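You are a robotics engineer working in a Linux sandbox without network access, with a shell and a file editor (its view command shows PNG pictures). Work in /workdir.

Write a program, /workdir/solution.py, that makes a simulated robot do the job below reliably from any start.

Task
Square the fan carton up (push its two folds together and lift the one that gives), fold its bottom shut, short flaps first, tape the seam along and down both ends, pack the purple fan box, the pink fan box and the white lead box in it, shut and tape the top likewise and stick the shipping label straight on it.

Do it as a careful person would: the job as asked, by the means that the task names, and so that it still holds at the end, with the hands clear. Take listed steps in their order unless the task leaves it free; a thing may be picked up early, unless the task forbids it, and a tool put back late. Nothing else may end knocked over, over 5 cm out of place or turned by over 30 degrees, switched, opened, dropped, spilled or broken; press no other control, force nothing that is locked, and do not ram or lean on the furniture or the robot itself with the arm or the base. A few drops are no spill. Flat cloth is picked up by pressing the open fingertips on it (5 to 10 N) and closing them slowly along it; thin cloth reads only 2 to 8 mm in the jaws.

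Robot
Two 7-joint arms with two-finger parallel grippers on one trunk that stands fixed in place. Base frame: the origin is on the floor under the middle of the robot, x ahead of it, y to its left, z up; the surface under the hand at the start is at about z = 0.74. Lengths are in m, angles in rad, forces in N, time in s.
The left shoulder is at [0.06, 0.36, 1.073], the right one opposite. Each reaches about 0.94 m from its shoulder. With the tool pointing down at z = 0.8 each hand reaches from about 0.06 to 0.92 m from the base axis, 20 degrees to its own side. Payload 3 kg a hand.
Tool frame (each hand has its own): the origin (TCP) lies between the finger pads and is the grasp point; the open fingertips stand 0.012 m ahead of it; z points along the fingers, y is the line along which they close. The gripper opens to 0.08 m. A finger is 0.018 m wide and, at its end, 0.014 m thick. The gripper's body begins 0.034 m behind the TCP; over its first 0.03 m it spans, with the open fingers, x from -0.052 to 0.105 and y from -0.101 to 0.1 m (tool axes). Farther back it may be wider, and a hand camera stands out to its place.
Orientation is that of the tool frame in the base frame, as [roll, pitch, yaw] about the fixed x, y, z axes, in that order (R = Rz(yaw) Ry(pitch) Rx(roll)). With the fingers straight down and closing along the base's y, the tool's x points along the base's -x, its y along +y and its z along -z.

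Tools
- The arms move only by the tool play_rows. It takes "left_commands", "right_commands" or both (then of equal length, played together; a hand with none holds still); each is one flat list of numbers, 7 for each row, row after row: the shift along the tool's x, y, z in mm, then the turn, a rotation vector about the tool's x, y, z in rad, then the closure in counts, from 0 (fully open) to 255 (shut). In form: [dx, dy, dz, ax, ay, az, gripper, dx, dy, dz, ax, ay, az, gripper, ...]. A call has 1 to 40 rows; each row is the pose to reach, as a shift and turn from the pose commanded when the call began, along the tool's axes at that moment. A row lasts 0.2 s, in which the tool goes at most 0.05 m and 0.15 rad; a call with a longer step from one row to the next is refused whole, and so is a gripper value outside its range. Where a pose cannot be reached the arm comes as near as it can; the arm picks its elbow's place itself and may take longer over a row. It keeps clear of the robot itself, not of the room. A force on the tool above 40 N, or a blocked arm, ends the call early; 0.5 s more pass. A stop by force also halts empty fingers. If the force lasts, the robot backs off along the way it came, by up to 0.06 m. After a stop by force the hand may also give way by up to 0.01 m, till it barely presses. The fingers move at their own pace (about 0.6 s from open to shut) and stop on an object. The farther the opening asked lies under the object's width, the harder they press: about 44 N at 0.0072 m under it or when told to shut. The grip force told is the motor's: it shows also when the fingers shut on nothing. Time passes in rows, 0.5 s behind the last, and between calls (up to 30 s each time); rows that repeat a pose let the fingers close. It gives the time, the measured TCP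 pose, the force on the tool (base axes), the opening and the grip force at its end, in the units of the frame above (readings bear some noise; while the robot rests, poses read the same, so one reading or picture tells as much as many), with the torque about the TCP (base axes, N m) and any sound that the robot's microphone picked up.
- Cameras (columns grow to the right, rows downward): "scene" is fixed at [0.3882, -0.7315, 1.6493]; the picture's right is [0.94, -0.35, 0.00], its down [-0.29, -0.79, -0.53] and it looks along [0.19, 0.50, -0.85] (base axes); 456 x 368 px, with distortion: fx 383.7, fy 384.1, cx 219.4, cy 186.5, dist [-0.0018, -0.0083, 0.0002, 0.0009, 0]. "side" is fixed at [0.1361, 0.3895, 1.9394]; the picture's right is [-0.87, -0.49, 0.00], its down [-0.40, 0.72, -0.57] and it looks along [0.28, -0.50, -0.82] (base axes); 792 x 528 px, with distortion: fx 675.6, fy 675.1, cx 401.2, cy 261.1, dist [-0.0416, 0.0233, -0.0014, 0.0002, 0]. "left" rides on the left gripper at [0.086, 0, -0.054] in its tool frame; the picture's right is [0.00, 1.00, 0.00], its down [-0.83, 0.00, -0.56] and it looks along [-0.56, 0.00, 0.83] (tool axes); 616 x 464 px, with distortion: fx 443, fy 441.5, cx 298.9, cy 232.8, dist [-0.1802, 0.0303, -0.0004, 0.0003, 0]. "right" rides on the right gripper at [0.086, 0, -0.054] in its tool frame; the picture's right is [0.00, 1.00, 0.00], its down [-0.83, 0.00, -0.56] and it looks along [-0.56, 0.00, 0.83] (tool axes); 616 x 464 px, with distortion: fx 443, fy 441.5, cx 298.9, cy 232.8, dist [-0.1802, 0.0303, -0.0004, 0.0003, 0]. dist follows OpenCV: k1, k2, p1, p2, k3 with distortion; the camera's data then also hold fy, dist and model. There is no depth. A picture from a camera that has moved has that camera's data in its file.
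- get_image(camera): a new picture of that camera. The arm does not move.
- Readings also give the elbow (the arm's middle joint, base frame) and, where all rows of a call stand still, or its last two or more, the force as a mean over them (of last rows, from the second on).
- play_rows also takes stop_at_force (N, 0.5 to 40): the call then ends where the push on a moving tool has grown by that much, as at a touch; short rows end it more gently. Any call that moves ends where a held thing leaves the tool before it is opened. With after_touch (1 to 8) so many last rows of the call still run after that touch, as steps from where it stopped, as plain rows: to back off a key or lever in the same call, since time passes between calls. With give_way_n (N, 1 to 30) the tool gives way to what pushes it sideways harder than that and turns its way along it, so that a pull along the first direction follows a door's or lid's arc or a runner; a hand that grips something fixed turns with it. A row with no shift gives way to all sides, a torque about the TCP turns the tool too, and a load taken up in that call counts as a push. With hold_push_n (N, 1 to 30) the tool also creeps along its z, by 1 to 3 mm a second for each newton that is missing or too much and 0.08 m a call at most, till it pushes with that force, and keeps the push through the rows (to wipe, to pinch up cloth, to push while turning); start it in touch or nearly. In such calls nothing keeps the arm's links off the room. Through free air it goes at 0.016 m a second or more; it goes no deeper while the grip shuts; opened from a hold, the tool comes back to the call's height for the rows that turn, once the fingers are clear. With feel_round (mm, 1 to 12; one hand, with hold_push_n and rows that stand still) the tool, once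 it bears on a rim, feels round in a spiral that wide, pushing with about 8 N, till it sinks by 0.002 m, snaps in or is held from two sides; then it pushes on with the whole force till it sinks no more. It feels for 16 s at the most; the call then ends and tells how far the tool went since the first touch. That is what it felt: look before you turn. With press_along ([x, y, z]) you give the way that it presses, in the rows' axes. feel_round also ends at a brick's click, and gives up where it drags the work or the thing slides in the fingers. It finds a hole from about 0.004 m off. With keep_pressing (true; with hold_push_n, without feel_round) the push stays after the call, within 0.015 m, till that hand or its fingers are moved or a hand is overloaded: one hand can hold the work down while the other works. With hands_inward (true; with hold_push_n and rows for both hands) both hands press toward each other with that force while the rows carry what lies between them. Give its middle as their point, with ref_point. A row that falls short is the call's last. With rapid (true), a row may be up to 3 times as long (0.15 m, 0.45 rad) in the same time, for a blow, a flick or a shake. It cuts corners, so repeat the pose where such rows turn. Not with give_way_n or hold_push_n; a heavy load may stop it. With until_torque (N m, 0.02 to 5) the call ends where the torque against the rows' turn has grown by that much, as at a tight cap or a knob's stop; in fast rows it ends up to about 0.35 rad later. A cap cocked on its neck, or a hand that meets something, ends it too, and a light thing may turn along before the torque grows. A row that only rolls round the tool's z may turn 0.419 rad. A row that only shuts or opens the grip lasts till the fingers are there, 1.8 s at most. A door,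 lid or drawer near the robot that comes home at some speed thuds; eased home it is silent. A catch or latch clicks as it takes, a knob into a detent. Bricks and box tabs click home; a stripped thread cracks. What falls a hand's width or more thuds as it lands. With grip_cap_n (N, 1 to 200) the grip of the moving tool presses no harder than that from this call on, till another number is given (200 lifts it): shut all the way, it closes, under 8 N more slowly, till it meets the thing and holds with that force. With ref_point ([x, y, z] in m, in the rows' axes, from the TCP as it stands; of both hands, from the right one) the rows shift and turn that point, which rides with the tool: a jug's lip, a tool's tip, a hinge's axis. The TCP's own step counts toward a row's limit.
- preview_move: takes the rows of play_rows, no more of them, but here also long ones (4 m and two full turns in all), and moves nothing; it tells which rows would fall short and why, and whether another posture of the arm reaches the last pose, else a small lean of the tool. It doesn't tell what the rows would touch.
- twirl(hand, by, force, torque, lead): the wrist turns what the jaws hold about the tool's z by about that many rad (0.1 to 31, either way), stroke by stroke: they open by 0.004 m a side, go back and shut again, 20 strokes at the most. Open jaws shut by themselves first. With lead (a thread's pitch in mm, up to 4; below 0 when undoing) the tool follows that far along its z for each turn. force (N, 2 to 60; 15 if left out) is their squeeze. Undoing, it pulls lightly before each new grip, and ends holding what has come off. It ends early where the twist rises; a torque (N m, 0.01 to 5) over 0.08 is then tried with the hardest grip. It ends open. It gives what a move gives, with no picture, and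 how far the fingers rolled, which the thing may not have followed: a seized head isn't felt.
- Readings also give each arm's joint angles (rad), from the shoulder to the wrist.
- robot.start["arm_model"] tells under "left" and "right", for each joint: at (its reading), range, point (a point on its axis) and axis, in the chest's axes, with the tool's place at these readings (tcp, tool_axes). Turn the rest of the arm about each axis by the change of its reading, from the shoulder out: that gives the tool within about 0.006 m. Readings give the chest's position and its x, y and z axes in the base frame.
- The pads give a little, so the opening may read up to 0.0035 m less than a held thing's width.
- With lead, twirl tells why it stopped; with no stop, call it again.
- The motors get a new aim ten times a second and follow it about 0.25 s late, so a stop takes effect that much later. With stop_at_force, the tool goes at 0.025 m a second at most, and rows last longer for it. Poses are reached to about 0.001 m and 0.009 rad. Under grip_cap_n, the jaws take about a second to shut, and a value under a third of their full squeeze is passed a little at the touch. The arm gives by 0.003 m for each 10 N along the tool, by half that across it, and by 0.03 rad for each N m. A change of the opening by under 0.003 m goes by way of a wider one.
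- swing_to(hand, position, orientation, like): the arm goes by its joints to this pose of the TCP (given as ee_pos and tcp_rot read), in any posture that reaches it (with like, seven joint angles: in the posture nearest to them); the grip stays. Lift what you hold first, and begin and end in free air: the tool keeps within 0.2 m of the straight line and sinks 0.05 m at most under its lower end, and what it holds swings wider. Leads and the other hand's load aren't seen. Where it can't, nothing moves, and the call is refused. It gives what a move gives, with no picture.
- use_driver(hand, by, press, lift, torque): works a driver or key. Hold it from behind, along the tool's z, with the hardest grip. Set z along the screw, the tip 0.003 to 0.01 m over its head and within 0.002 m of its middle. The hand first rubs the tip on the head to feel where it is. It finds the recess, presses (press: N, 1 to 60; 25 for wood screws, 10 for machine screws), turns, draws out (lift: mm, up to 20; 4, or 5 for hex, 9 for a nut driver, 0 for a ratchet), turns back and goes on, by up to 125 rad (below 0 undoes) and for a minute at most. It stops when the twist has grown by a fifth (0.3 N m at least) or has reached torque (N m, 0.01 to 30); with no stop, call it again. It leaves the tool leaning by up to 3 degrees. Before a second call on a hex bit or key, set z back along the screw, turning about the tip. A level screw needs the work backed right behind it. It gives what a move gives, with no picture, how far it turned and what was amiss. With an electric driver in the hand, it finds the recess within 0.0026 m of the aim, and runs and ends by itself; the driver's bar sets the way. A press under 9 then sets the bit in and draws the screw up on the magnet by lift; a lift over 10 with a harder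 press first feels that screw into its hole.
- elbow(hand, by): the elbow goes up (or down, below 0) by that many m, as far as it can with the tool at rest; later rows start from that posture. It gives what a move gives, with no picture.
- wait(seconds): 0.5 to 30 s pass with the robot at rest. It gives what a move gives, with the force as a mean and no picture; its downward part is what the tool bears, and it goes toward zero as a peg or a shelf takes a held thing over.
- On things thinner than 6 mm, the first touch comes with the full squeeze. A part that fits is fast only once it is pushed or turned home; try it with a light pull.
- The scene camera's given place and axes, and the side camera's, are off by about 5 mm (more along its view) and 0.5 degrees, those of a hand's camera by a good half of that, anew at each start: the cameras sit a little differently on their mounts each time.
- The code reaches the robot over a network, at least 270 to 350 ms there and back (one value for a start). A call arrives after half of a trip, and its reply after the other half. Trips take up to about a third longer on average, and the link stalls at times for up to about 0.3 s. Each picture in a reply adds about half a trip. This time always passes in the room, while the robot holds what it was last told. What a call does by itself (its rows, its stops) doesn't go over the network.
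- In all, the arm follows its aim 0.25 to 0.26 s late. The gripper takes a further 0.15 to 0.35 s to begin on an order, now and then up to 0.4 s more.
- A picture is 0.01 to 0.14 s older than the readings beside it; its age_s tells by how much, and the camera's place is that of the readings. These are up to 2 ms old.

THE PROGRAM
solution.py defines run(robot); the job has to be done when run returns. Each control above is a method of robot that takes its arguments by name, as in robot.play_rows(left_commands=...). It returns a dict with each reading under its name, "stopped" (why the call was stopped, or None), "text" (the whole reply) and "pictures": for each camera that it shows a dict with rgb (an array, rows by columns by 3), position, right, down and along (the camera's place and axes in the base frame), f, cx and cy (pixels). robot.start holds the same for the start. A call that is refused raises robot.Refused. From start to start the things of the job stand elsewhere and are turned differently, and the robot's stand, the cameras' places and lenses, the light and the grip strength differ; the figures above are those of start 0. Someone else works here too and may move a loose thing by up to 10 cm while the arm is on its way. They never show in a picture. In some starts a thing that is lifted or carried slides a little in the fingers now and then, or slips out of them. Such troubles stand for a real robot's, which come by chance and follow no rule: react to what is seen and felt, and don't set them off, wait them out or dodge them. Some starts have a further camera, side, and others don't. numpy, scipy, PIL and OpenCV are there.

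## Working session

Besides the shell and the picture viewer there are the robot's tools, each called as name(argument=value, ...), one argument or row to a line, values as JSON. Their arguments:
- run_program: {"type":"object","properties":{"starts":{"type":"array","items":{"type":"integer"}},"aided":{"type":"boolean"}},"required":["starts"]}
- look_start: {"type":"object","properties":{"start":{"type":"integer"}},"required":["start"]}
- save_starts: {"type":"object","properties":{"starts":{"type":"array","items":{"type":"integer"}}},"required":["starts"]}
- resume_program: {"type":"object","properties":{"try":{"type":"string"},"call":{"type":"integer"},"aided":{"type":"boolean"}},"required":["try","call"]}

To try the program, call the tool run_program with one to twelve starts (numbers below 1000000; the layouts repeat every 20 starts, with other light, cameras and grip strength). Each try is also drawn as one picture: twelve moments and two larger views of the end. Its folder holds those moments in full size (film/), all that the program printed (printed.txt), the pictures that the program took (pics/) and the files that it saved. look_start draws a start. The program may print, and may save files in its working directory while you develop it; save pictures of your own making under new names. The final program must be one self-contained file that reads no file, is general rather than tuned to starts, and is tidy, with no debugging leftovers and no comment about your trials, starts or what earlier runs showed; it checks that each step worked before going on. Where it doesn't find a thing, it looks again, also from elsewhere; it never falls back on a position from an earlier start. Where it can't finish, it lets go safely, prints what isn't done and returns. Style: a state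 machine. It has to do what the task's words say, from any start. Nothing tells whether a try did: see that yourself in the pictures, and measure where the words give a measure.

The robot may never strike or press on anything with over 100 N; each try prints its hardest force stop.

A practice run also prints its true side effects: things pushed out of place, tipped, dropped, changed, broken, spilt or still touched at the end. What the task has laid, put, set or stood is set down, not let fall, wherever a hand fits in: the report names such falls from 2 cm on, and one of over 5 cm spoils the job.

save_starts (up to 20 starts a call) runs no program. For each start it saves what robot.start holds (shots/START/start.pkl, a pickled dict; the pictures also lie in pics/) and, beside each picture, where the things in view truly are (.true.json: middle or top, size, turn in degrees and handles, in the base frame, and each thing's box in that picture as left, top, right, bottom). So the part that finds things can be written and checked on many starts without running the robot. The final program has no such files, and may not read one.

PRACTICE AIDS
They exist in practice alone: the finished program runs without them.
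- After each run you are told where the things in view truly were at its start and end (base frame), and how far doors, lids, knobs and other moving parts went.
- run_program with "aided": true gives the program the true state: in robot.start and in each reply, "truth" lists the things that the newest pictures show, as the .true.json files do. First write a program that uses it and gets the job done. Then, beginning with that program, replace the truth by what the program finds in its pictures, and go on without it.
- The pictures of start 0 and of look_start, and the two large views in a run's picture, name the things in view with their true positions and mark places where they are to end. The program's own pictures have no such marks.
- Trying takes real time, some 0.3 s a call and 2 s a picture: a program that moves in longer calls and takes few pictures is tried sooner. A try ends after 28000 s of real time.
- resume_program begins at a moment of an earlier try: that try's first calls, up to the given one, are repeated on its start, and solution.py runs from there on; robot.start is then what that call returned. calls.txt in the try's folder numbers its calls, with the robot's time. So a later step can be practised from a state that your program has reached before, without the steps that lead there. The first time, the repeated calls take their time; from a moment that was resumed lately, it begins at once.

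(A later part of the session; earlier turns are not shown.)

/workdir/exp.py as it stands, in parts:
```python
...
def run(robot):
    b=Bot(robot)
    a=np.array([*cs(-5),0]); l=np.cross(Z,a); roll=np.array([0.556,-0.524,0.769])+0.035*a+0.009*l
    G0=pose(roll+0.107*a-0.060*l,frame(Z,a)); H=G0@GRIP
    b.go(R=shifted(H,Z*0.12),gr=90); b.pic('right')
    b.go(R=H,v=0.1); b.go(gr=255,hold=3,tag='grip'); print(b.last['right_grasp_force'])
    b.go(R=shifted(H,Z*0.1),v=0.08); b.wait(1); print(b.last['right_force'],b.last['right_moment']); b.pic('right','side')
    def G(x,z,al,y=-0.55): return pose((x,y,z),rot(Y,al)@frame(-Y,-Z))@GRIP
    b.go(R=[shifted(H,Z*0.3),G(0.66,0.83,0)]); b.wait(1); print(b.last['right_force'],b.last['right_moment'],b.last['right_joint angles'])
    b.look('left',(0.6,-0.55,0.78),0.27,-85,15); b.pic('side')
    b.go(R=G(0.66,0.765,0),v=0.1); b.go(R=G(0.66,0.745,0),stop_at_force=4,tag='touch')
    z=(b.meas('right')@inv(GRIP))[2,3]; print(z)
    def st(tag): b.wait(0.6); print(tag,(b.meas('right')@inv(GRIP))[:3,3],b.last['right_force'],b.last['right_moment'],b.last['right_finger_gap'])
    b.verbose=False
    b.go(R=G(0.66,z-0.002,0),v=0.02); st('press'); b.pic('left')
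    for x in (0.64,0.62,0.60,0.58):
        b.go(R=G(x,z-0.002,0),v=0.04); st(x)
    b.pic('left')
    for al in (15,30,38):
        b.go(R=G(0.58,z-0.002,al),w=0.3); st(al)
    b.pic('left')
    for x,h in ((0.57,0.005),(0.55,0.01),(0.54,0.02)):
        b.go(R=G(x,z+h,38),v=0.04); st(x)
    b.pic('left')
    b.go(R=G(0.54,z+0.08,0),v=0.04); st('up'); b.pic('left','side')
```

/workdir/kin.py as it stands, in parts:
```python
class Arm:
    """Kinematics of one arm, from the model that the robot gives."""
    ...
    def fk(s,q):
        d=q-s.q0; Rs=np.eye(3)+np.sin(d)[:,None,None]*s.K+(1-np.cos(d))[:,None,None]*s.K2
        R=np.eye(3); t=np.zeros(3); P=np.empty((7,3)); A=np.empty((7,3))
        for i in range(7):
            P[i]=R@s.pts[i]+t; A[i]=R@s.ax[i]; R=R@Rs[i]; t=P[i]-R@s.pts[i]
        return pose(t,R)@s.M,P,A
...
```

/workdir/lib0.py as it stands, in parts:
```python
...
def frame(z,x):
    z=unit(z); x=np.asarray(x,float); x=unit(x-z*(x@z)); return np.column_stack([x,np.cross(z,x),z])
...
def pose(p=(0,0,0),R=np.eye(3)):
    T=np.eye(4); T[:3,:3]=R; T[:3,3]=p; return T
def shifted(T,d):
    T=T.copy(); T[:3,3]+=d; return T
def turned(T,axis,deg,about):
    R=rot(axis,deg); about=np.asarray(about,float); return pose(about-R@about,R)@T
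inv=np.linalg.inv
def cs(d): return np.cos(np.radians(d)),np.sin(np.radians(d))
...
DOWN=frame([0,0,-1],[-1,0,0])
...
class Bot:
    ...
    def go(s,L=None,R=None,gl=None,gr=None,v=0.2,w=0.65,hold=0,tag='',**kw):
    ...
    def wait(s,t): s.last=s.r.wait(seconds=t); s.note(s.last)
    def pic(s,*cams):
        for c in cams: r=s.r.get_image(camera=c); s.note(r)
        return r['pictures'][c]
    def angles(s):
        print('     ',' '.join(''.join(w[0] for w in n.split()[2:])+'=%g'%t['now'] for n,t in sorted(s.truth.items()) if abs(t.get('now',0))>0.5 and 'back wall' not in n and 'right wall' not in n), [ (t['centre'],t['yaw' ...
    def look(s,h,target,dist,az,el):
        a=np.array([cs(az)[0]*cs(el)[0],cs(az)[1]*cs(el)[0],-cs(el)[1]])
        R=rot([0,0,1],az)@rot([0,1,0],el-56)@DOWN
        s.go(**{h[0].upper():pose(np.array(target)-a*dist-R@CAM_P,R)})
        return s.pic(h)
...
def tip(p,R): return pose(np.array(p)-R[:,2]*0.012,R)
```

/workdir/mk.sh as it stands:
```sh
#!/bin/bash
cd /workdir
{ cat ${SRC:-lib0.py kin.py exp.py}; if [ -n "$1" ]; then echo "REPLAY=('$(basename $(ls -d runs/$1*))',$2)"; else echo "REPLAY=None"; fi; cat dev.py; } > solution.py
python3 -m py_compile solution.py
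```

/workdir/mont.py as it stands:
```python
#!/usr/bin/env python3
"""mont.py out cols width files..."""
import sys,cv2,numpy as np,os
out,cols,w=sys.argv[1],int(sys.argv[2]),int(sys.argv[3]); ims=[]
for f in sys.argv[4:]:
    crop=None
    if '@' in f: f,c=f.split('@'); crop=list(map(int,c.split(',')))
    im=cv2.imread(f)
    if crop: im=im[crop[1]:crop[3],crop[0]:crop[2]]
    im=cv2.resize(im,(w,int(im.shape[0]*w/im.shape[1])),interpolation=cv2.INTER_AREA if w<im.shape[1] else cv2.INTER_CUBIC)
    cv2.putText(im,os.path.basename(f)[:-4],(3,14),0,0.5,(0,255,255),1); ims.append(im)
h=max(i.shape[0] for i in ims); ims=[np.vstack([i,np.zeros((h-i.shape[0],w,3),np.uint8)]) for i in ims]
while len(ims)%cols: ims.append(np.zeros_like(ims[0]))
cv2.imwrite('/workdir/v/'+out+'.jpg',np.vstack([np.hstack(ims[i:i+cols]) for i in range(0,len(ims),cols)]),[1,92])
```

View /workdir/v/g.jpg

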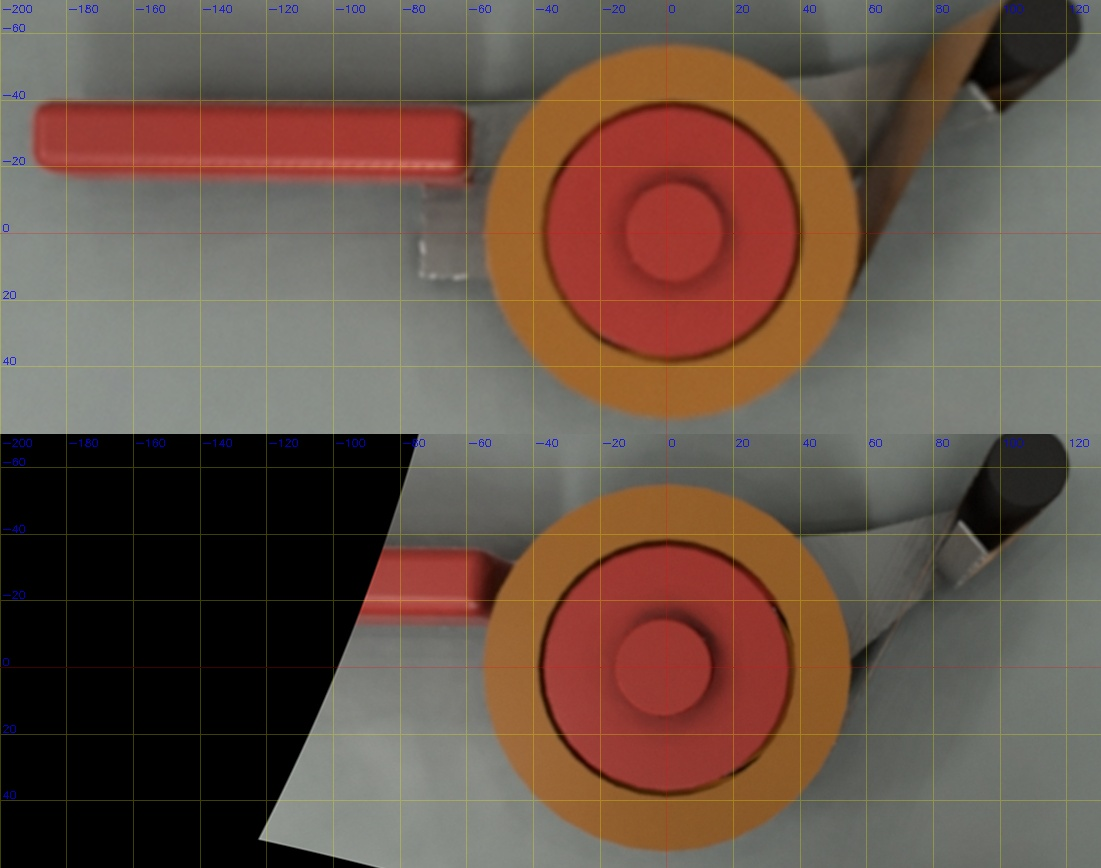

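```bash
cd /workdir; P=runs/015_start6/pics; ./mont.py g 3 480 $P/002_right.png $P/009_right.png $P/010_side.png $P/017_side.png runs/015_start6/film/04*.png $P/016_left.png
```

```text
(no output)
```

View /workdir/v/g.jpg

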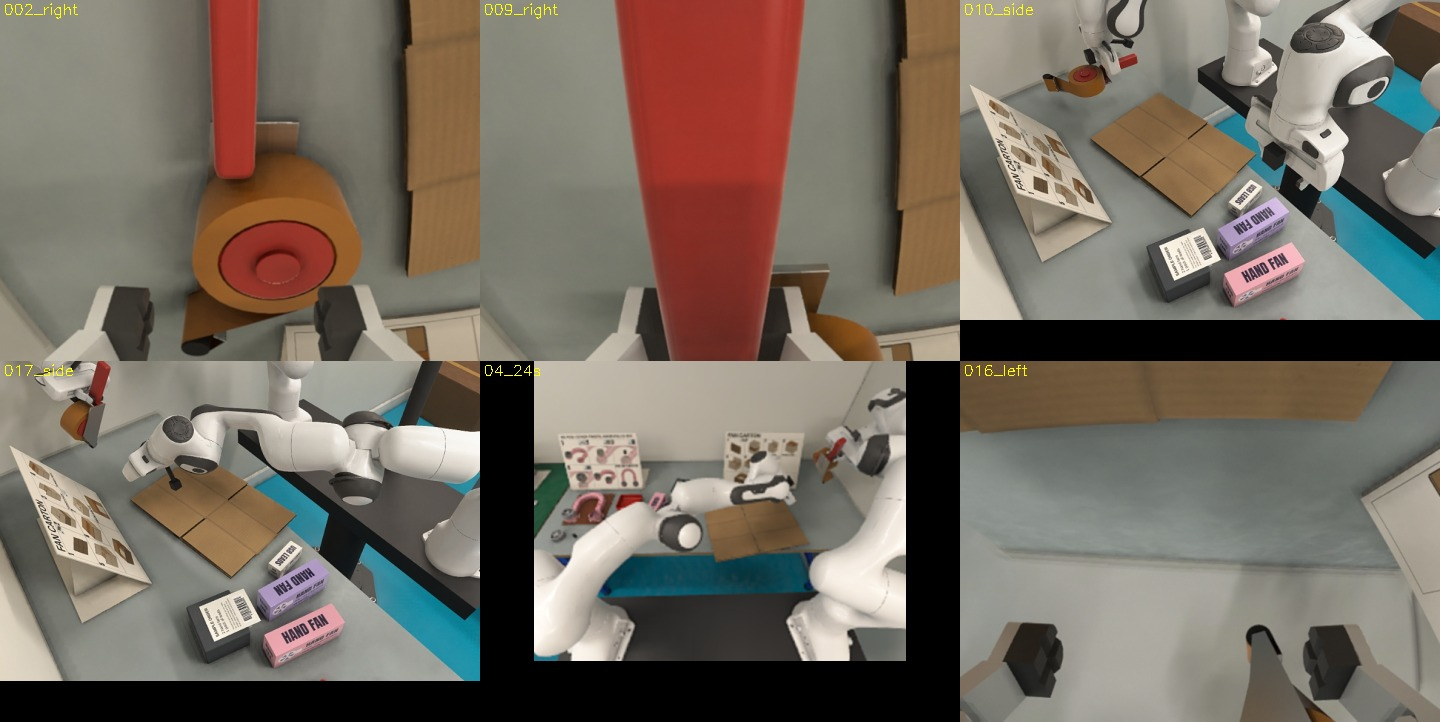

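```bash
cd /workdir; cat > logs.py <<'EOF'
exec(open('/workdir/lib0.py').read()); exec(open('/workdir/kin.py').read())
import glob
def load(run):
    f=open(glob.glob('/workdir/runs/%s*/log.pkl'%run)[0],'rb'); out=[]
    while True:
        try: n,kw,r=pickle.load(f)
        except EOFError: return out
        out.append((n,kw,pickle.loads(r)))
def meas(r,h): return pose(r[h+'_ee_pos'],Rot.from_euler('xyz',r[h+'_tcp_rot']).as_matrix())
EOF
python3 - <<'EOF'
exec(open('/workdir/logs.py').read())
L=load('015'); A=Arm(L[0][2],'right')
for i,(n,kw,r) in enumerate(L[:14]):
    if 'right_ee_pos' in r: T=meas(r,'right'); P=A.fk(np.array(r['right_joint angles']))[1]
    for t in r.get('truth',[]):
        if 'gun' in t['name']: print(i,n,(inv(T)@np.r_[t['centre'],1])[:3],(inv(T)@np.r_[t['handles'][0],1])[:3],t['tilt'],t['yaw'],P[5],P[6])
EOF
```

```text
1 play_rows [-0.04    0.0186  0.1188] [0.0538 0.0012 0.1188] 0 -5.0 [ 0.434  -0.5036  1.0951] [ 0.5149 -0.5389  0.9882]
2 get_image [-0.04    0.0186  0.1188] [0.0538 0.0012 0.1188] 0 -5.0 [ 0.434  -0.5036  1.0951] [ 0.5149 -0.5389  0.9882]
3 play_rows [-0.0409  0.0186 -0.    ] [ 0.0529  0.0012 -0.    ] 0 -5.0 [ 0.4368 -0.4965  0.9761] [ 0.514  -0.5391  0.8693]
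4 play_rows [-0.0402  0.0174 -0.0004] [ 0.0526  0.0002 -0.0002] 0 -5.0 [ 0.4361 -0.4963  0.9757] [ 0.5131 -0.5387  0.8686]
5 play_rows [-0.0406  0.0176 -0.0008] [ 0.0522  0.0003 -0.0008] 1 -5.0 [ 0.4343 -0.5028  1.0768] [ 0.514  -0.5388  0.9693]
6 wait [-0.0402  0.0172 -0.0008] [ 0.0526 -0.0001 -0.0006] 0 -5.0 [ 0.4323 -0.5022  1.0761] [ 0.5122 -0.5383  0.9688]
7 get_image [-0.0402  0.0172 -0.0008] [ 0.0526 -0.0001 -0.0006] 0 -5.0 [ 0.4323 -0.5022  1.0761] [ 0.5122 -0.5383  0.9688]
8 get_image [-0.0412  0.0173 -0.0008] [ 0.0526 -0.0001 -0.0006] 0 -5.0 [ 0.4323 -0.5022  1.0761] [ 0.5122 -0.5383  0.9688]
9 play_rows [-0.0407  0.0177 -0.0003] [ 0.0526  0.0005 -0.0005] 65 -35.0 [ 0.6308 -0.713   1.1804] [ 0.666 -0.629  1.076]
10 wait [-0.0405  0.0179 -0.0004] [ 0.0531 -0.0001 -0.0005] 65 -35.0 [ 0.6303 -0.7137  1.1805] [ 0.6656 -0.6301  1.0758]
11 play_rows [-0.0407  0.0171  0.0001] [ 0.0525 -0.0001 -0.0003] 65 -35.0 [ 0.63   -0.7136  1.1811] [ 0.6653 -0.63    1.0764]
12 get_image [-0.0407  0.0171  0.0001] [ 0.0525 -0.0001 -0.0003] 65 -35.0 [ 0.63   -0.7136  1.1811] [ 0.6653 -0.63    1.0764]
13 get_image [-0.0407  0.0171  0.0001] [ 0.0525 -0.0001 -0.0003] 65 -35.0 [ 0.63   -0.7136  1.1811] [ 0.6653 -0.63    1.0764]
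```

```bash
cd /workdir; python3 - <<'EOF'
s=open('exp.py').read()
s=s.replace("y=-0.55","y=-0.19").replace("; b.pic('right')\n","\n").replace("; b.pic('right','side')","")
s=s.replace("b.go(R=[shifted(H,Z*0.3),G(0.66,0.83,0)])","b.go(L=pose((0.5,0.25,1.0),DOWN),R=[shifted(H,Z*0.3+Y*0.1),G(0.60,0.83,0)])")
s=s.replace("b.look('left',(0.6,-0.55,0.78),0.27,-85,15); b.pic('side')","b.look('left',(0.54,-0.19,0.78),0.24,-90,20)")
s=s.replace("G(0.66,0.765,0)","G(0.60,0.778,0)").replace("G(0.66,0.745","G(0.60,0.755").replace("G(0.66,z","G(0.60,z")
s=s.replace("(0.64,0.62,0.60,0.58)","(0.59,0.58,0.56,0.54,0.52)").replace("G(0.58,z","G(0.52,z").replace("((0.57,0.005),(0.55,0.01),(0.54,0.02))","((0.51,0.005),(0.49,0.01),(0.48,0.02))").replace("G(0.54,z+0.08","G(0.48,z+0.08")
open('exp.py','w').write(s)
EOF
./mk.sh
```

```text
(no output)
```

run_program(
  starts=[6],
  aided=true,
)

```text
start 6: the program ran to its end; ended at 70 s after 43 calls; force stops 0; side effects: pk gun is still touched; picture: runs/016_start6/film.png
truly, at the start (base frame, m): fan carton middle [0.466, -0.114, 0.742], turned -80.0 degrees; purple fan box middle [0.504, 0.168, 0.778], turned -97.0 degrees; fan carton inside top [0.422, -0.122, 0.843], turned -80.0 degrees; pink fan box middle [0.569, 0.271, 0.778], turned 77.0 degrees; white lead box middle [0.448, 0.082, 0.76], turned -79.0 degrees; shipping label middle [0.679, 0.138, 0.815], turned -103.0 degrees; fan carton back top flap middle [0.601, -0.292, 0.753], turned to 0.0 degrees (shut 90.0, open 0.0); label feeder middle [0.704, 0.132, 0.777], turned -103.0 degrees; leaflet middle [0.853, -0.303, 0.873], turned -93.0 degrees; fan carton back wall middle [0.502, -0.31, 0.753], turned to 178.0 degrees (shut 90.0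, open 0.0); fan carton front top flap middle [0.566, -0.096, 0.742], turned to 0.0 degrees (shut 90.0, open 0.0); fan carton left top flap middle [0.558, -0.077, 0.749], turned to 0.0 degrees (shut 90.0, open 0.0); new impeller middle [0.523, 0.465, 0.752], turned -90.0 degrees; fan carton left wall middle [0.462, -0.094, 0.749], turned to 2.0 degrees (shut 90.0, open 0.0); red scrap tray middle [0.648, 0.425, 0.755], turned -90.0 degrees; fan carton back bottom flap middle [0.402, -0.328, 0.753], turned to 0.0 degrees (shut 90.0, open 0.0)
truly, at the end (base frame, m): fan carton middle [0.466, -0.114, 0.742], turned -80.0 degrees; purple fan box middle [0.504, 0.168, 0.778], turned -97.0 degrees; fan carton inside top [0.422, -0.122, 0.843], turned -80.0 degrees; pink fan box middle [0.569, 0.271, 0.778], turned 77.0 degrees; white lead box middle [0.448, 0.082, 0.76], turned -79.0 degrees; shipping label middle [0.679, 0.138, 0.815], turned -103.0 degrees; red tape gun middle [0.529, -0.19, 0.986], turned -125.0 degrees; fan carton left top flap middle [0.558, -0.077, 0.749], turned to 0.1 degrees (shut 90.0, open 0.0); fan carton front top flap middle [0.566, -0.096, 0.742], turned to 0.1 degrees (shut 90.0, open 0.0); fan carton left wall middle [0.462, -0.094, 0.749], turned to 2.0 degrees (shut 90.0, open 0.0); fan carton left bottom flap middle [0.366, -0.111, 0.749], turned to 0.0 degrees (shut 90.0, open 0.0); fan carton front bottom flap middle [0.366, -0.132, 0.742], turned to -0.0 degrees (shut 90.0, open 0.0); fan carton back top flap middle [0.601, -0.292, 0.752], turned to 0.3 degrees (shut 90.0, open 0.0); label feeder middle [0.704, 0.132, 0.777], turned -103.0 degrees; fan carton back wall middle [0.501, -0.31, 0.753], turned to 178.0 degrees (shut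 90.0, open 0.0); fan carton back bottom flap middle [0.402, -0.328, 0.753], turned to 0.0 degrees (shut 90.0, open 0.0)
truly, parts that move: fan carton back top flap turns from 90 (shut) to 0 (open) degrees: 0 at the start, 0 to 0.4 on the way, 0.3 at the end; fan carton back wall turns from 90 (shut) to 0 (open) degrees: 178 at the start, 178 to 178 on the way, 178 at the end; fan carton front top flap turns from 90 (shut) to 0 (open) degrees: 0 at the start, 0 to 0.1 on the way, 0.1 at the end; fan carton left top flap turns from 90 (shut) to 0 (open) degrees: 0 at the start, 0 to 0.1 on the way, 0.1 at the end; fan carton left wall turns from 90 (shut) to 0 (open) degrees: 2 at the start, 2 to 2 on the way, 2 at the end; fan carton back bottom flap turns from 90 (shut) to 0 (open) degrees: 0 at the start, 0 to 0 on the way, 0 at the end; fan carton left bottom flap turns from 90 (shut) to 0 (open) degrees: 0 at the start, 0 to 0 on the way, 0 at the end; fan carton front bottom flap turns from 90 (shut) to 0 (open) degrees: 0 at the start, 0 to 0 on the way, -0 at the end
#1 [3]  R [0.514, -0.538, 0.888] e1/0 F[-0.4, 0.0, -0.1] g52.1
#2 [5]  R [0.514, -0.539, 0.769] e1/0 F[0.0, -0.4, 0.6] g52.1
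#3 [7] grip R [0.514, -0.539, 0.768] e1/0 F[0.3, 0.4, 2.0] g22.0
#3 32.8
#4 [9]  R [0.512, -0.538, 0.87] e2/1 F[-0.9, 0.2, -3.6] g22.0
#5 [-0.1, -0.1, -4.4] [-0.07, 0.22, -0.03]
#6 [16]  L [0.5, 0.25, 1.0] e1/0 F[-0.3, 0.6, 0.4] g79.8 R [0.633, -0.19, 1.011] e1/0 F[-0.3, 0.2, -4.3] g22.0
#7 [-0.1, -0.2, -4.0] [0.0, 0.06, 0.0] [-0.105, 0.442, 0.037, 2.011, 1.508, 1.6, 0.684]
#8 [23]  L [0.542, -0.066, 0.867] e3/0 F[-0.1, 0.3, -0.1] g79.8
#10 [24]  R [0.634, -0.192, 0.96] e2/0 F[0.5, -0.7, -3.9] g22.0
#11    !! stopped in row 1 (right hand): the force on the tool changed by as much as was asked; the commanded pose now lies on the row's line, as far along as the tool got
#11 [26] touch R [0.634, -0.191, 0.948] e1/0 F[-1.0, -0.7, -3.5] g22.0
#11 0.7660694311397486
#13 press [ 0.5998 -0.19    0.7658] [1.3, -0.3, 5.9] [-0.15, 0.26, 0.02] 0.022
#16 0.59 [ 0.5898 -0.1897  0.7656] [1.3, 0.3, 7.5] [-0.01, 0.25, -0.03] 0.022
#18 0.58 [ 0.5799 -0.1887  0.7658] [1.0, -0.1, 6.8] [-0.02, 0.27, 0.0] 0.022
#20 0.56 [ 0.5603 -0.19    0.7659] [2.4, -1.3, 6.7] [-0.1, 0.23, 0.02] 0.022
#22 0.54 [ 0.5403 -0.1898  0.7663] [1.6, 0.1, 4.3] [-0.05, 0.21, 0.0] 0.022
#24 0.52 [ 0.5195 -0.1897  0.7661] [0.4, 0.5, 4.9] [-0.04, 0.29, 0.01] 0.022
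#27 15 [ 0.5164 -0.19    0.7659] [-0.2, 0.0, 2.2] [-0.12, 0.68, 0.02] 0.022
#29 30 [ 0.5167 -0.19    0.7659] [0.3, -1.8, 3.2] [-0.24, 0.7, 0.15] 0.0222
#31 38 [ 0.5167 -0.19    0.766 ] [1.2, 0.0, 2.0] [-0.04, 0.65, 0.05] 0.0222
#34 0.51 [ 0.5089 -0.1903  0.7707] [-0.3, -0.5, -4.8] [-0.02, -0.09, -0.01] 0.0219
#36 0.49 [ 0.4889 -0.1895  0.7743] [0.8, -0.4, -4.5] [-0.02, -0.12, -0.01] 0.0219
#38 0.48 [ 0.4792 -0.1899  0.7842] [0.1, 0.8, -3.8] [-0.01, -0.13, -0.01] 0.0219
#41 up [ 0.4787 -0.1906  0.8445] [0.2, -0.2, -3.9] [0.02, 0.11, -0.02] 0.0219
```

```bash
cd /workdir; sed -i "s/^    im=cv2.imread(f)/    im=cv2.imread(f.rstrip('~'))\n    if f.endswith('~'): im=im[::-1,::-1].copy()/" mont.py; P=runs/016_start6/pics; ./mont.py g 3 500 $(ls $P/*left.png | tail -n +2 | sed 's/$/~/')
```

```text
(no output)
```

View /workdir/v/g.jpg

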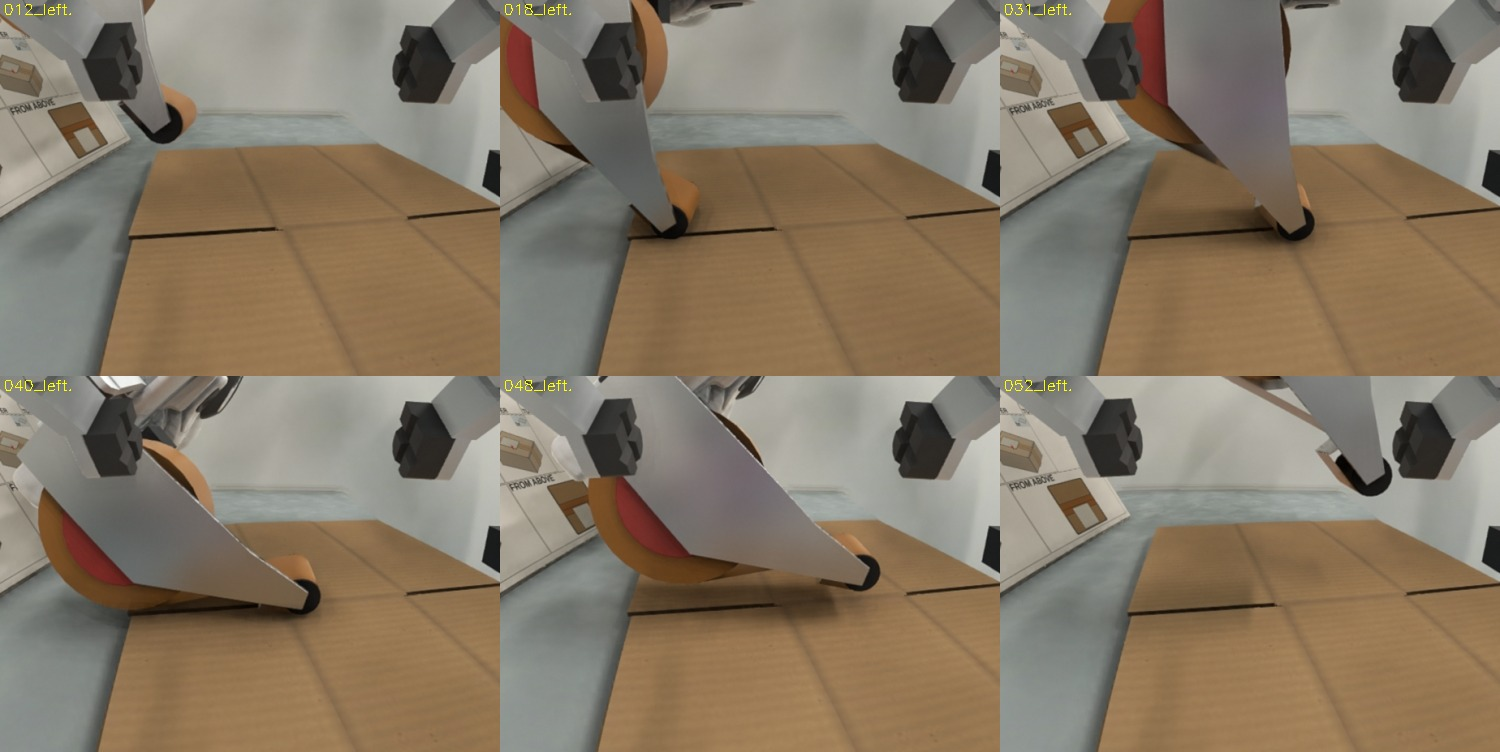

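```bash
cd /workdir; cp exp.py exp_gun.py
python3 - <<'EOF'
exec(open('/workdir/logs.py').read())
L=load('014'); u=np.array([*cs(-80),0]); c=np.array([0.466,-0.114,0.74]); w=np.cross(Z,u)
for i in (6,8,10,12,14,16,18,26):
    r=L[i][2]; tr={t['name']:t for t in r['truth']}
    e=[(meas(r,h)@[0.009,0,0.012,1])[:3]-c for h in ('left','right')]
    print(i,tr['fan carton left wall']['now'],[(round(p@u,4),round(p[2],4)) for p in e],np.linalg.norm(e[0]-e[1]).round(4), tr['fan carton']['centre'],tr['fan carton']['tilt'])
for n,t in tr.items():
    if 'carton' in n: print(n,t.get('pivot'),t.get('now'))
EOF
```

```text
6 23.7 [(np.float64(-0.1211), np.float64(0.0033)), (np.float64(0.3036), np.float64(0.0803))] 0.4317 [0.467, -0.113, 0.742] 0
8 42.5 [(np.float64(-0.1174), np.float64(0.0566)), (np.float64(0.2907), np.float64(0.1081))] 0.4113 [0.466, -0.114, 0.771] 11
10 69.0 [(np.float64(-0.0952), np.float64(0.1168)), (np.float64(0.2689), np.float64(0.1363))] 0.3646 [0.468, -0.124, 0.8] 28
12 88.1 [(np.float64(-0.0699), np.float64(0.158)), (np.float64(0.2489), np.float64(0.1568))] 0.3188 [0.47, -0.136, 0.821] 39
14 118.6 [(np.float64(-0.017), np.float64(0.2061)), (np.float64(0.2112), np.float64(0.181))] 0.2296 [0.474, -0.161, 0.844] 57
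16 135.0 [(np.float64(0.0231), np.float64(0.237)), (np.float64(0.193), np.float64(0.1927))] 0.1756 [0.483, -0.177, 0.863] 70
18 135.0 [(np.float64(0.0255), np.float64(0.2413)), (np.float64(0.195), np.float64(0.1943))] 0.176 [0.484, -0.177, 0.866] 71
26 109.5 [(np.float64(-0.036), np.float64(0.1915)), (np.float64(0.2233), np.float64(0.1736))] 0.2598 [0.471, -0.152, 0.835] 52
fan carton None None
fan carton inside None None
fan carton left wall [0.477, -0.185, 1.1] 109.5
fan carton right wall [0.485, -0.227, 0.742] 109.5
fan carton back wall [0.504, -0.331, 0.911] 70.5
fan carton left top flap [0.513, -0.123, 1.016] 0.0
fan carton left bottom flap [0.421, -0.14, 1.016] 0.0
fan carton right top flap [0.541, -0.272, 0.826] -0.0
fan carton right bottom flap [0.449, -0.289, 0.826] -0.0
fan carton back top flap [0.541, -0.25, 1.007] 0.0
fan carton back bottom flap [0.441, -0.269, 1.007] 0.0
fan carton front top flap [0.521, -0.143, 0.835] 0.0
```

```bash
cd /workdir; cat > exp.py <<'EOF'
def stand(b,c,u):
    w=np.cross(Z,u)
    P=lambda a,h,d=0: c+a*u+h*Z+d*w
    R0=frame(-Z,u)
    b.go(L=tip(P(-0.137,0.15),R0),R=tip(P(0.337,0.15),R0),gl=130,gr=130)
    b.go(L=tip(P(-0.137,0.004),R0),R=tip(P(0.337,0.005),R0),v=0.1,tag='low')
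    def hands(pl,pr,ll,lr):
        return (pose(pl,frame(cs(ll)[1]*u-cs(ll)[0]*Z,cs(ll)[0]*u+cs(ll)[1]*Z))@pose([-0.009,0,-0.012]),
                pose(pr,frame(-cs(lr)[1]*u-cs(lr)[0]*Z,cs(lr)[0]*u-cs(lr)[1]*Z))@pose([0.009,0,-0.012]))
    def folds(th,pre=0.0):
        f1=np.degrees(np.arctan2(0.2*cs(th)[1],0.24+0.2*cs(th)[0]))*np.interp(th,[24,70],[0,1]); f2=th-f1
        t=0.002*cs(th/2)[1]
        return (P(0.12-0.24*cs(f1)[0]-t+pre,0.004+0.24*cs(f1)[1]),P(0.12+0.2*cs(f2)[0]+t-pre,-0.002+0.2*cs(f2)[1]+np.interp(th,[24,90],[0,0.004])),
                max(0,f2-24),max(0,f1-15))
    def run_(seq,**kw):
        LR=[hands(*folds(*k) if isinstance(k,tuple) else folds(k)) for k in seq]
        b.go(L=[k[0] for k in LR],R=[k[1] for k in LR],**kw); b.angles()
    run_([(2,.0115)],v=0.02,hold=2)
    run_([(4,.0115),(7,.010),(12,.005),(17,.003),(24,.002)],v=0.04,tag='24')
    run_(list(np.linspace(24,132,19)[1:]),v=0.06,tag='132')
    run_([(135,0.003)],v=0.02,hold=2,tag='135')
    b.pic('side')
    pl,pr,ll,lr=folds(135,0.003); up=Z*0.07
    LR=[hands(pl+up*s,pr+up*s,ll+(90-ll)*s,lr+(90-lr)*s) for s in (0.25,0.5,0.75,1)]
    b.go(L=[k[0] for k in LR],R=[k[1] for k in LR],v=0.06,w=0.4,tag='level'); b.angles(); b.pic('side')
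    m=(pl+pr)/2+up; L,R=LR[-1]
    b.go(L=[turned(L,u,-a,m) for a in range(15,91,15)],R=[turned(R,u,-a,m) for a in range(15,91,15)],w=0.4,tag='rolled'); b.angles(); b.pic('side')
    print(b.last['left_joint angles'],b.last['right_joint angles'])
    d=-Z*(m[2]-0.74-0.160)
    b.go(L=shifted(b.T['left'],d),R=shifted(b.T['right'],d),v=0.06,tag='lower'); b.angles()
    b.go(L=shifted(b.T['left'],-Z*0.02),R=shifted(b.T['right'],-Z*0.02),stop_at_force=2,tag='down'); b.angles()
    for k in range(4):
        b.go(L=shifted(b.T['left'],-u*0.02),R=shifted(b.T['right'],u*0.02),v=0.03,hold=2); b.angles()
    b.pic('side')
    b.go(L=shifted(b.T['left'],-u*0.03+Z*0.06),R=shifted(b.T['right'],u*0.03+Z*0.06),v=0.05); b.angles()
    b.wait(5); b.angles(); b.pic('side','scene')
def run(robot):
    b=Bot(robot)
    stand(b,np.array([0.466,-0.114,0.74]),np.array([*cs(-80),0]))
EOF
./mk.sh
```

```text
(no output)
```

run_program(
  starts=[6],
  aided=true,
)

```text
start 6: the program ran to its end; ended at 56 s after 22 calls; force stops 0; side effects: none; picture: runs/017_start6/film.png
truly, at the start (base frame, m): fan carton middle [0.466, -0.114, 0.742], turned -80.0 degrees; purple fan box middle [0.504, 0.168, 0.778], turned -97.0 degrees; fan carton inside top [0.422, -0.122, 0.843], turned -80.0 degrees; pink fan box middle [0.569, 0.271, 0.778], turned 77.0 degrees; white lead box middle [0.448, 0.082, 0.76], turned -79.0 degrees; shipping label middle [0.679, 0.138, 0.815], turned -103.0 degrees; fan carton back top flap middle [0.601, -0.292, 0.753], turned to 0.0 degrees (shut 90.0, open 0.0); label feeder middle [0.704, 0.132, 0.777], turned -103.0 degrees; leaflet middle [0.853, -0.303, 0.873], turned -93.0 degrees; fan carton back wall middle [0.502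, -0.31, 0.753], turned to 178.0 degrees (shut 90.0, open 0.0); fan carton front top flap middle [0.566, -0.096, 0.742], turned to 0.0 degrees (shut 90.0, open 0.0); fan carton left top flap middle [0.558, -0.077, 0.749], turned to 0.0 degrees (shut 90.0, open 0.0); new impeller middle [0.523, 0.465, 0.752], turned -90.0 degrees; fan carton left wall middle [0.462, -0.094, 0.749], turned to 2.0 degrees (shut 90.0, open 0.0); red scrap tray middle [0.648, 0.425, 0.755], turned -90.0 degrees; fan carton back bottom flap middle [0.402, -0.328, 0.753], turned to 0.0 degrees (shut 90.0, open 0.0)
truly, at the end (base frame, m): fan carton middle [0.376, -0.135, 0.891], turned -130.0 degrees; purple fan box middle [0.504, 0.168, 0.778], turned -97.0 degrees; fan carton inside top [0.453, -0.201, 0.936], turned -130.0 degrees; pink fan box middle [0.569, 0.271, 0.778], turned 77.0 degrees; white lead box middle [0.448, 0.082, 0.76], turned -79.0 degrees; shipping label middle [0.679, 0.138, 0.815], turned -103.0 degrees; fan carton left bottom flap middle [0.552, -0.069, 0.989], turned to 0.0 degrees (shut 90.0, open 0.0); fan carton left wall middle [0.552, -0.069, 0.891], turned to 115.3 degrees (shut 90.0, open 0.0); fan carton front bottom flap middle [0.376, -0.135, 0.993], turned to 0.0 degrees (shut 90.0, open 0.0); fan carton right bottom flap middle [0.396, -0.255, 0.989], turned to -0.0 degrees (shut 90.0, open 0.0); fan carton right wall middle [0.396, -0.255, 0.891], turned to 115.3 degrees (shut 90.0, open 0.0); fan carton left top flap middle [0.552, -0.069, 0.794], turned to 0.0 degrees (shut 90.0, open 0.0); fan carton back bottom flap middle [0.572, -0.189, 0.993], turned to 0.0 degrees (shut 90.0, open 0.0); fan carton back wall middle [0.572, -0.189, 0.891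], turned to 64.7 degrees (shut 90.0, open 0.0); fan carton front top flap middle [0.376, -0.135, 0.79], turned to -0.1 degrees (shut 90.0, open 0.0); fan carton right top flap middle [0.396, -0.255, 0.794], turned to -0.0 degrees (shut 90.0, open 0.0)
truly, parts that move: fan carton back top flap turns from 90 (shut) to 0 (open) degrees: 0 at the start, 0 to 0.7 on the way, 0.7 at the end; fan carton back wall turns from 90 (shut) to 0 (open) degrees: 178 at the start, 45 to 178 on the way, 64.7 at the end; fan carton front top flap turns from 90 (shut) to 0 (open) degrees: 0 at the start, -0.2 to 0 on the way, -0.1 at the end; fan carton left top flap turns from 90 (shut) to 0 (open) degrees: 0 at the start, 0 to 0 on the way, 0 at the end; fan carton left wall turns from 90 (shut) to 0 (open) degrees: 2 at the start, 2 to 135 on the way, 115.3 at the end; fan carton back bottom flap turns from 90 (shut) to 0 (open) degrees: 0 at the start, 0 to 0 on the way, 0 at the end; fan carton left bottom flap turns from 90 (shut) to 0 (open) degrees: 0 at the start, 0 to 0 on the way, 0 at the end; fan carton front bottom flap turns from 90 (shut) to 0 (open) degrees: 0 at the start, 0 to 0 on the way, 0 at the end
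24 L [0.444, 0.014, 0.756] e3/0 F[-2.4, 6.2, 0.2] g39.4 R [0.52, -0.422, 0.832] e2/0 F[1.4, -5.3, 0.1] g38.9
#4       lw=24 [([0.467, -0.114, 0.742], -80.0, 0)]
#5 [21] 132 L [0.46, -0.078, 0.939] e0/0 F[-0.4, 1.6, -0.2] g39.8 R [0.498, -0.29, 0.942] e1/0 F[-0.9, -2.5, 0.8] g39.2
#5       lw=132.2 [([0.474, -0.161, 0.839], -80.0, 55)]
#6 [23] 135 L [0.461, -0.081, 0.941] e2/0 F[-0.4, 5.4, -0.5] g39.8 R [0.496, -0.283, 0.942] e3/0 F[-0.2, -7.0, 2.3] g39.2
#6       lw=135 [([0.475, -0.162, 0.84], -80.0, 56)]
#8 [26] level L [0.461, -0.082, 1.001] e4/0 F[-0.7, 8.0, -0.7] g39.8 R [0.495, -0.282, 1.0] e4/0 F[1.3, -8.4, -0.8] g39.2
#8       lw=135 [([0.475, -0.161, 0.909], -80.0, 56)]
#10 [33] rolled L [0.454, -0.084, 1.009] e4/0 F[-2.2, 9.4, -1.2] g39.8 R [0.486, -0.284, 1.009] e4/1 F[0.7, -9.3, 0.7] g39.2
#10       lw=135 [([0.375, -0.178, 1.009], -137.0, 90)]
#11 [-1.651, -0.232, 2.299, 2.438, 2.384, 1.272, 2.066] [-0.253, 0.246, -0.065, 2.313, 1.169, 1.843, -1.044]
#12 [36] lower L [0.453, -0.083, 0.899] e4/0 F[-0.9, 7.6, -1.5] g39.9 R [0.486, -0.283, 0.899] e4/0 F[1.6, -7.3, 0.7] g39.2
#12       lw=135 [([0.375, -0.178, 0.899], -136.0, 90)]
#13    !! stopped in row 1 (left hand): the force on the tool changed by as much as was asked; the commanded pose now lies on the row's line, as far along as the tool got
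#13 [38] down L [0.454, -0.083, 0.892] e0/0 F[-0.9, 0.8, -0.5] g39.8 R [0.485, -0.284, 0.892] e0/0 F[0.4, -1.9, -0.8] g39.1
#13       btf=0.7 lw=135 [([0.376, -0.177, 0.892], -137.0, 90)]
#14 [40]  L [0.45, -0.063, 0.892] e0/0 F[-0.3, -0.1, 0.2] g39.8 R [0.489, -0.303, 0.892] e1/0 F[0.0, 0.2, 0.8] g39.0
#14       btf=0.7 lw=129 [([0.374, -0.16, 0.892], -135.0, 90)]
#15 [42]  L [0.447, -0.044, 0.892] e1/0 F[-0.7, 1.6, -0.3] g39.8 R [0.493, -0.324, 0.892] e1/0 F[0.2, 0.7, -0.6] g39.0
#15       btf=0.7 lw=122.8 [([0.374, -0.144, 0.892], -133.0, 90)]
#16 [44]  L [0.443, -0.024, 0.893] e1/0 F[0.6, -0.1, 0.4] g39.5 R [0.496, -0.342, 0.893] e2/0 F[-0.3, 0.0, 0.3] g39.0
#16       btf=0.7 lw=115.3 [([0.376, -0.135, 0.891], -130.0, 90)]
#17 [46]  L [0.439, -0.006, 0.892] e2/0 F[0.0, -0.5, 0.5] g39.5 R [0.499, -0.362, 0.893] e2/0 F[-0.1, 0.8, 0.5] g39.0
#17       btf=0.7 lw=115.3 [([0.376, -0.135, 0.891], -130.0, 90)]
#19 [49]  L [0.435, 0.025, 0.952] e1/0 F[0.1, -0.5, -0.1] g39.5 R [0.505, -0.392, 0.952] e1/0 F[0.3, -0.5, 0.2] g39.0
#19       btf=0.7 lw=115.3 [([0.376, -0.135, 0.891], -130.0, 90)]
#20       btf=0.7 lw=115.3 [([0.376, -0.135, 0.891], -130.0, 90)]
```

```bash
cd /workdir; P=runs/017_start6/pics; ./mont.py g 3 500 $(ls $P/*side.png | tail -n +2) $(ls $P/*scene.png | tail -n 1)
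```

```text
(no output)
```

View /workdir/v/g.jpg

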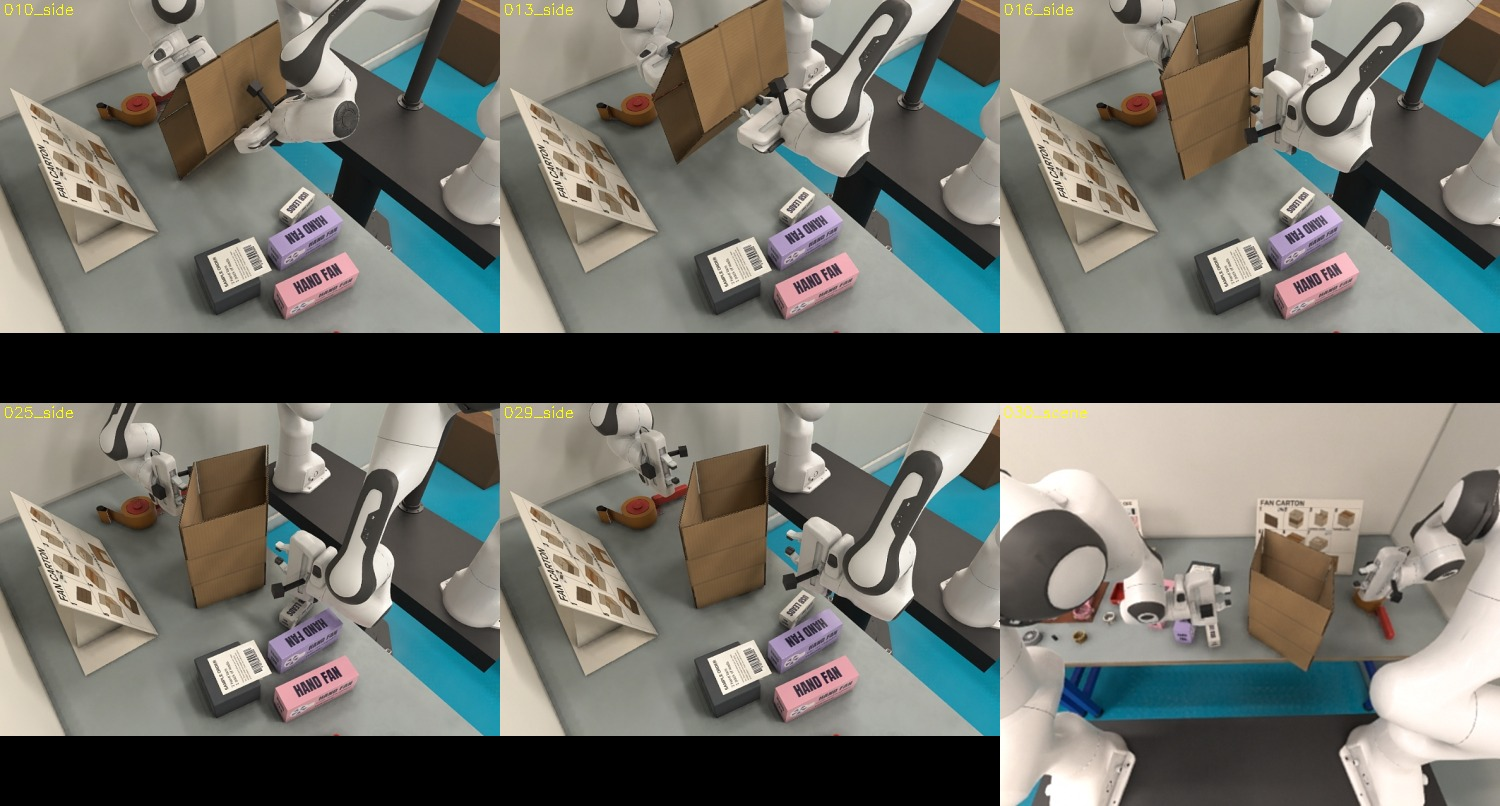

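```bash
cd /workdir; cp exp.py exp_stand.py
cat > layouts.py <<'EOF'
import json,glob
def things(n):
    T={}
    for f in glob.glob('/workdir/shots/%d/pics/*.true.json'%n):
        for t in json.load(open(f))['things']: T[t['name']]=t
    return T
EOF
python3 - <<'EOF'
exec(open('/workdir/logs.py').read()); exec(open('/workdir/layouts.py').read())
ims=[]
for n in range(20):
    T=things(n); im=np.full((330,390,3),255,np.uint8)
    px=lambda p:(int((0.45-p[1])*280),int((1.15-p[0])*280))
    def box(c,s,yaw,col):
        a=np.array(cs(yaw)); b=np.array([-a[1],a[0]]); c=np.array(c[:2])
        cv2.polylines(im,[np.array([px(c+i*a*s[0]/2+j*b*s[1]/2) for i,j in ((1,1),(1,-1),(-1,-1),(-1,1))])],True,col,1,cv2.LINE_AA)
    for k,t in T.items():
        if 'size' in t and 'carton' not in k and 'centre' in t: box(t['centre'],t['size'],t['yaw'],(200,0,150) if 'purple' in k else (150,100,255) if 'pink' in k else (0,0,255) if 'gun' in k else (0,150,0) if 'label' in k else (80,80,80))
    t=T.get('fan carton')
    if t:
        u=np.array([*cs(t['yaw']),0]); box(t['centre']+0.1*u,(0.44,0.301),t['yaw'],(0,100,200))
    if 'red scrap tray' in T: e=T['red scrap tray']['centre'][0]-0.29; cv2.line(im,px((e,1)),px((e,-1)),(0,0,0))
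    for y in (0.36,-0.36): cv2.circle(im,px((0.06,y)),20,(0,0,0),1)
    cv2.putText(im,'%d %s %s'%(n,t and t['centre'][:2],t and t['yaw']),(3,14),0,0.5,(0,0,0),1); cv2.rectangle(im,(0,0),(389,329),(200,200,200)); ims.append(im)
cv2.imwrite('v/g.png',np.vstack([np.hstack(ims[i:i+5]) for i in range(0,20,5)]))
EOF
```

```text
(no output)
```

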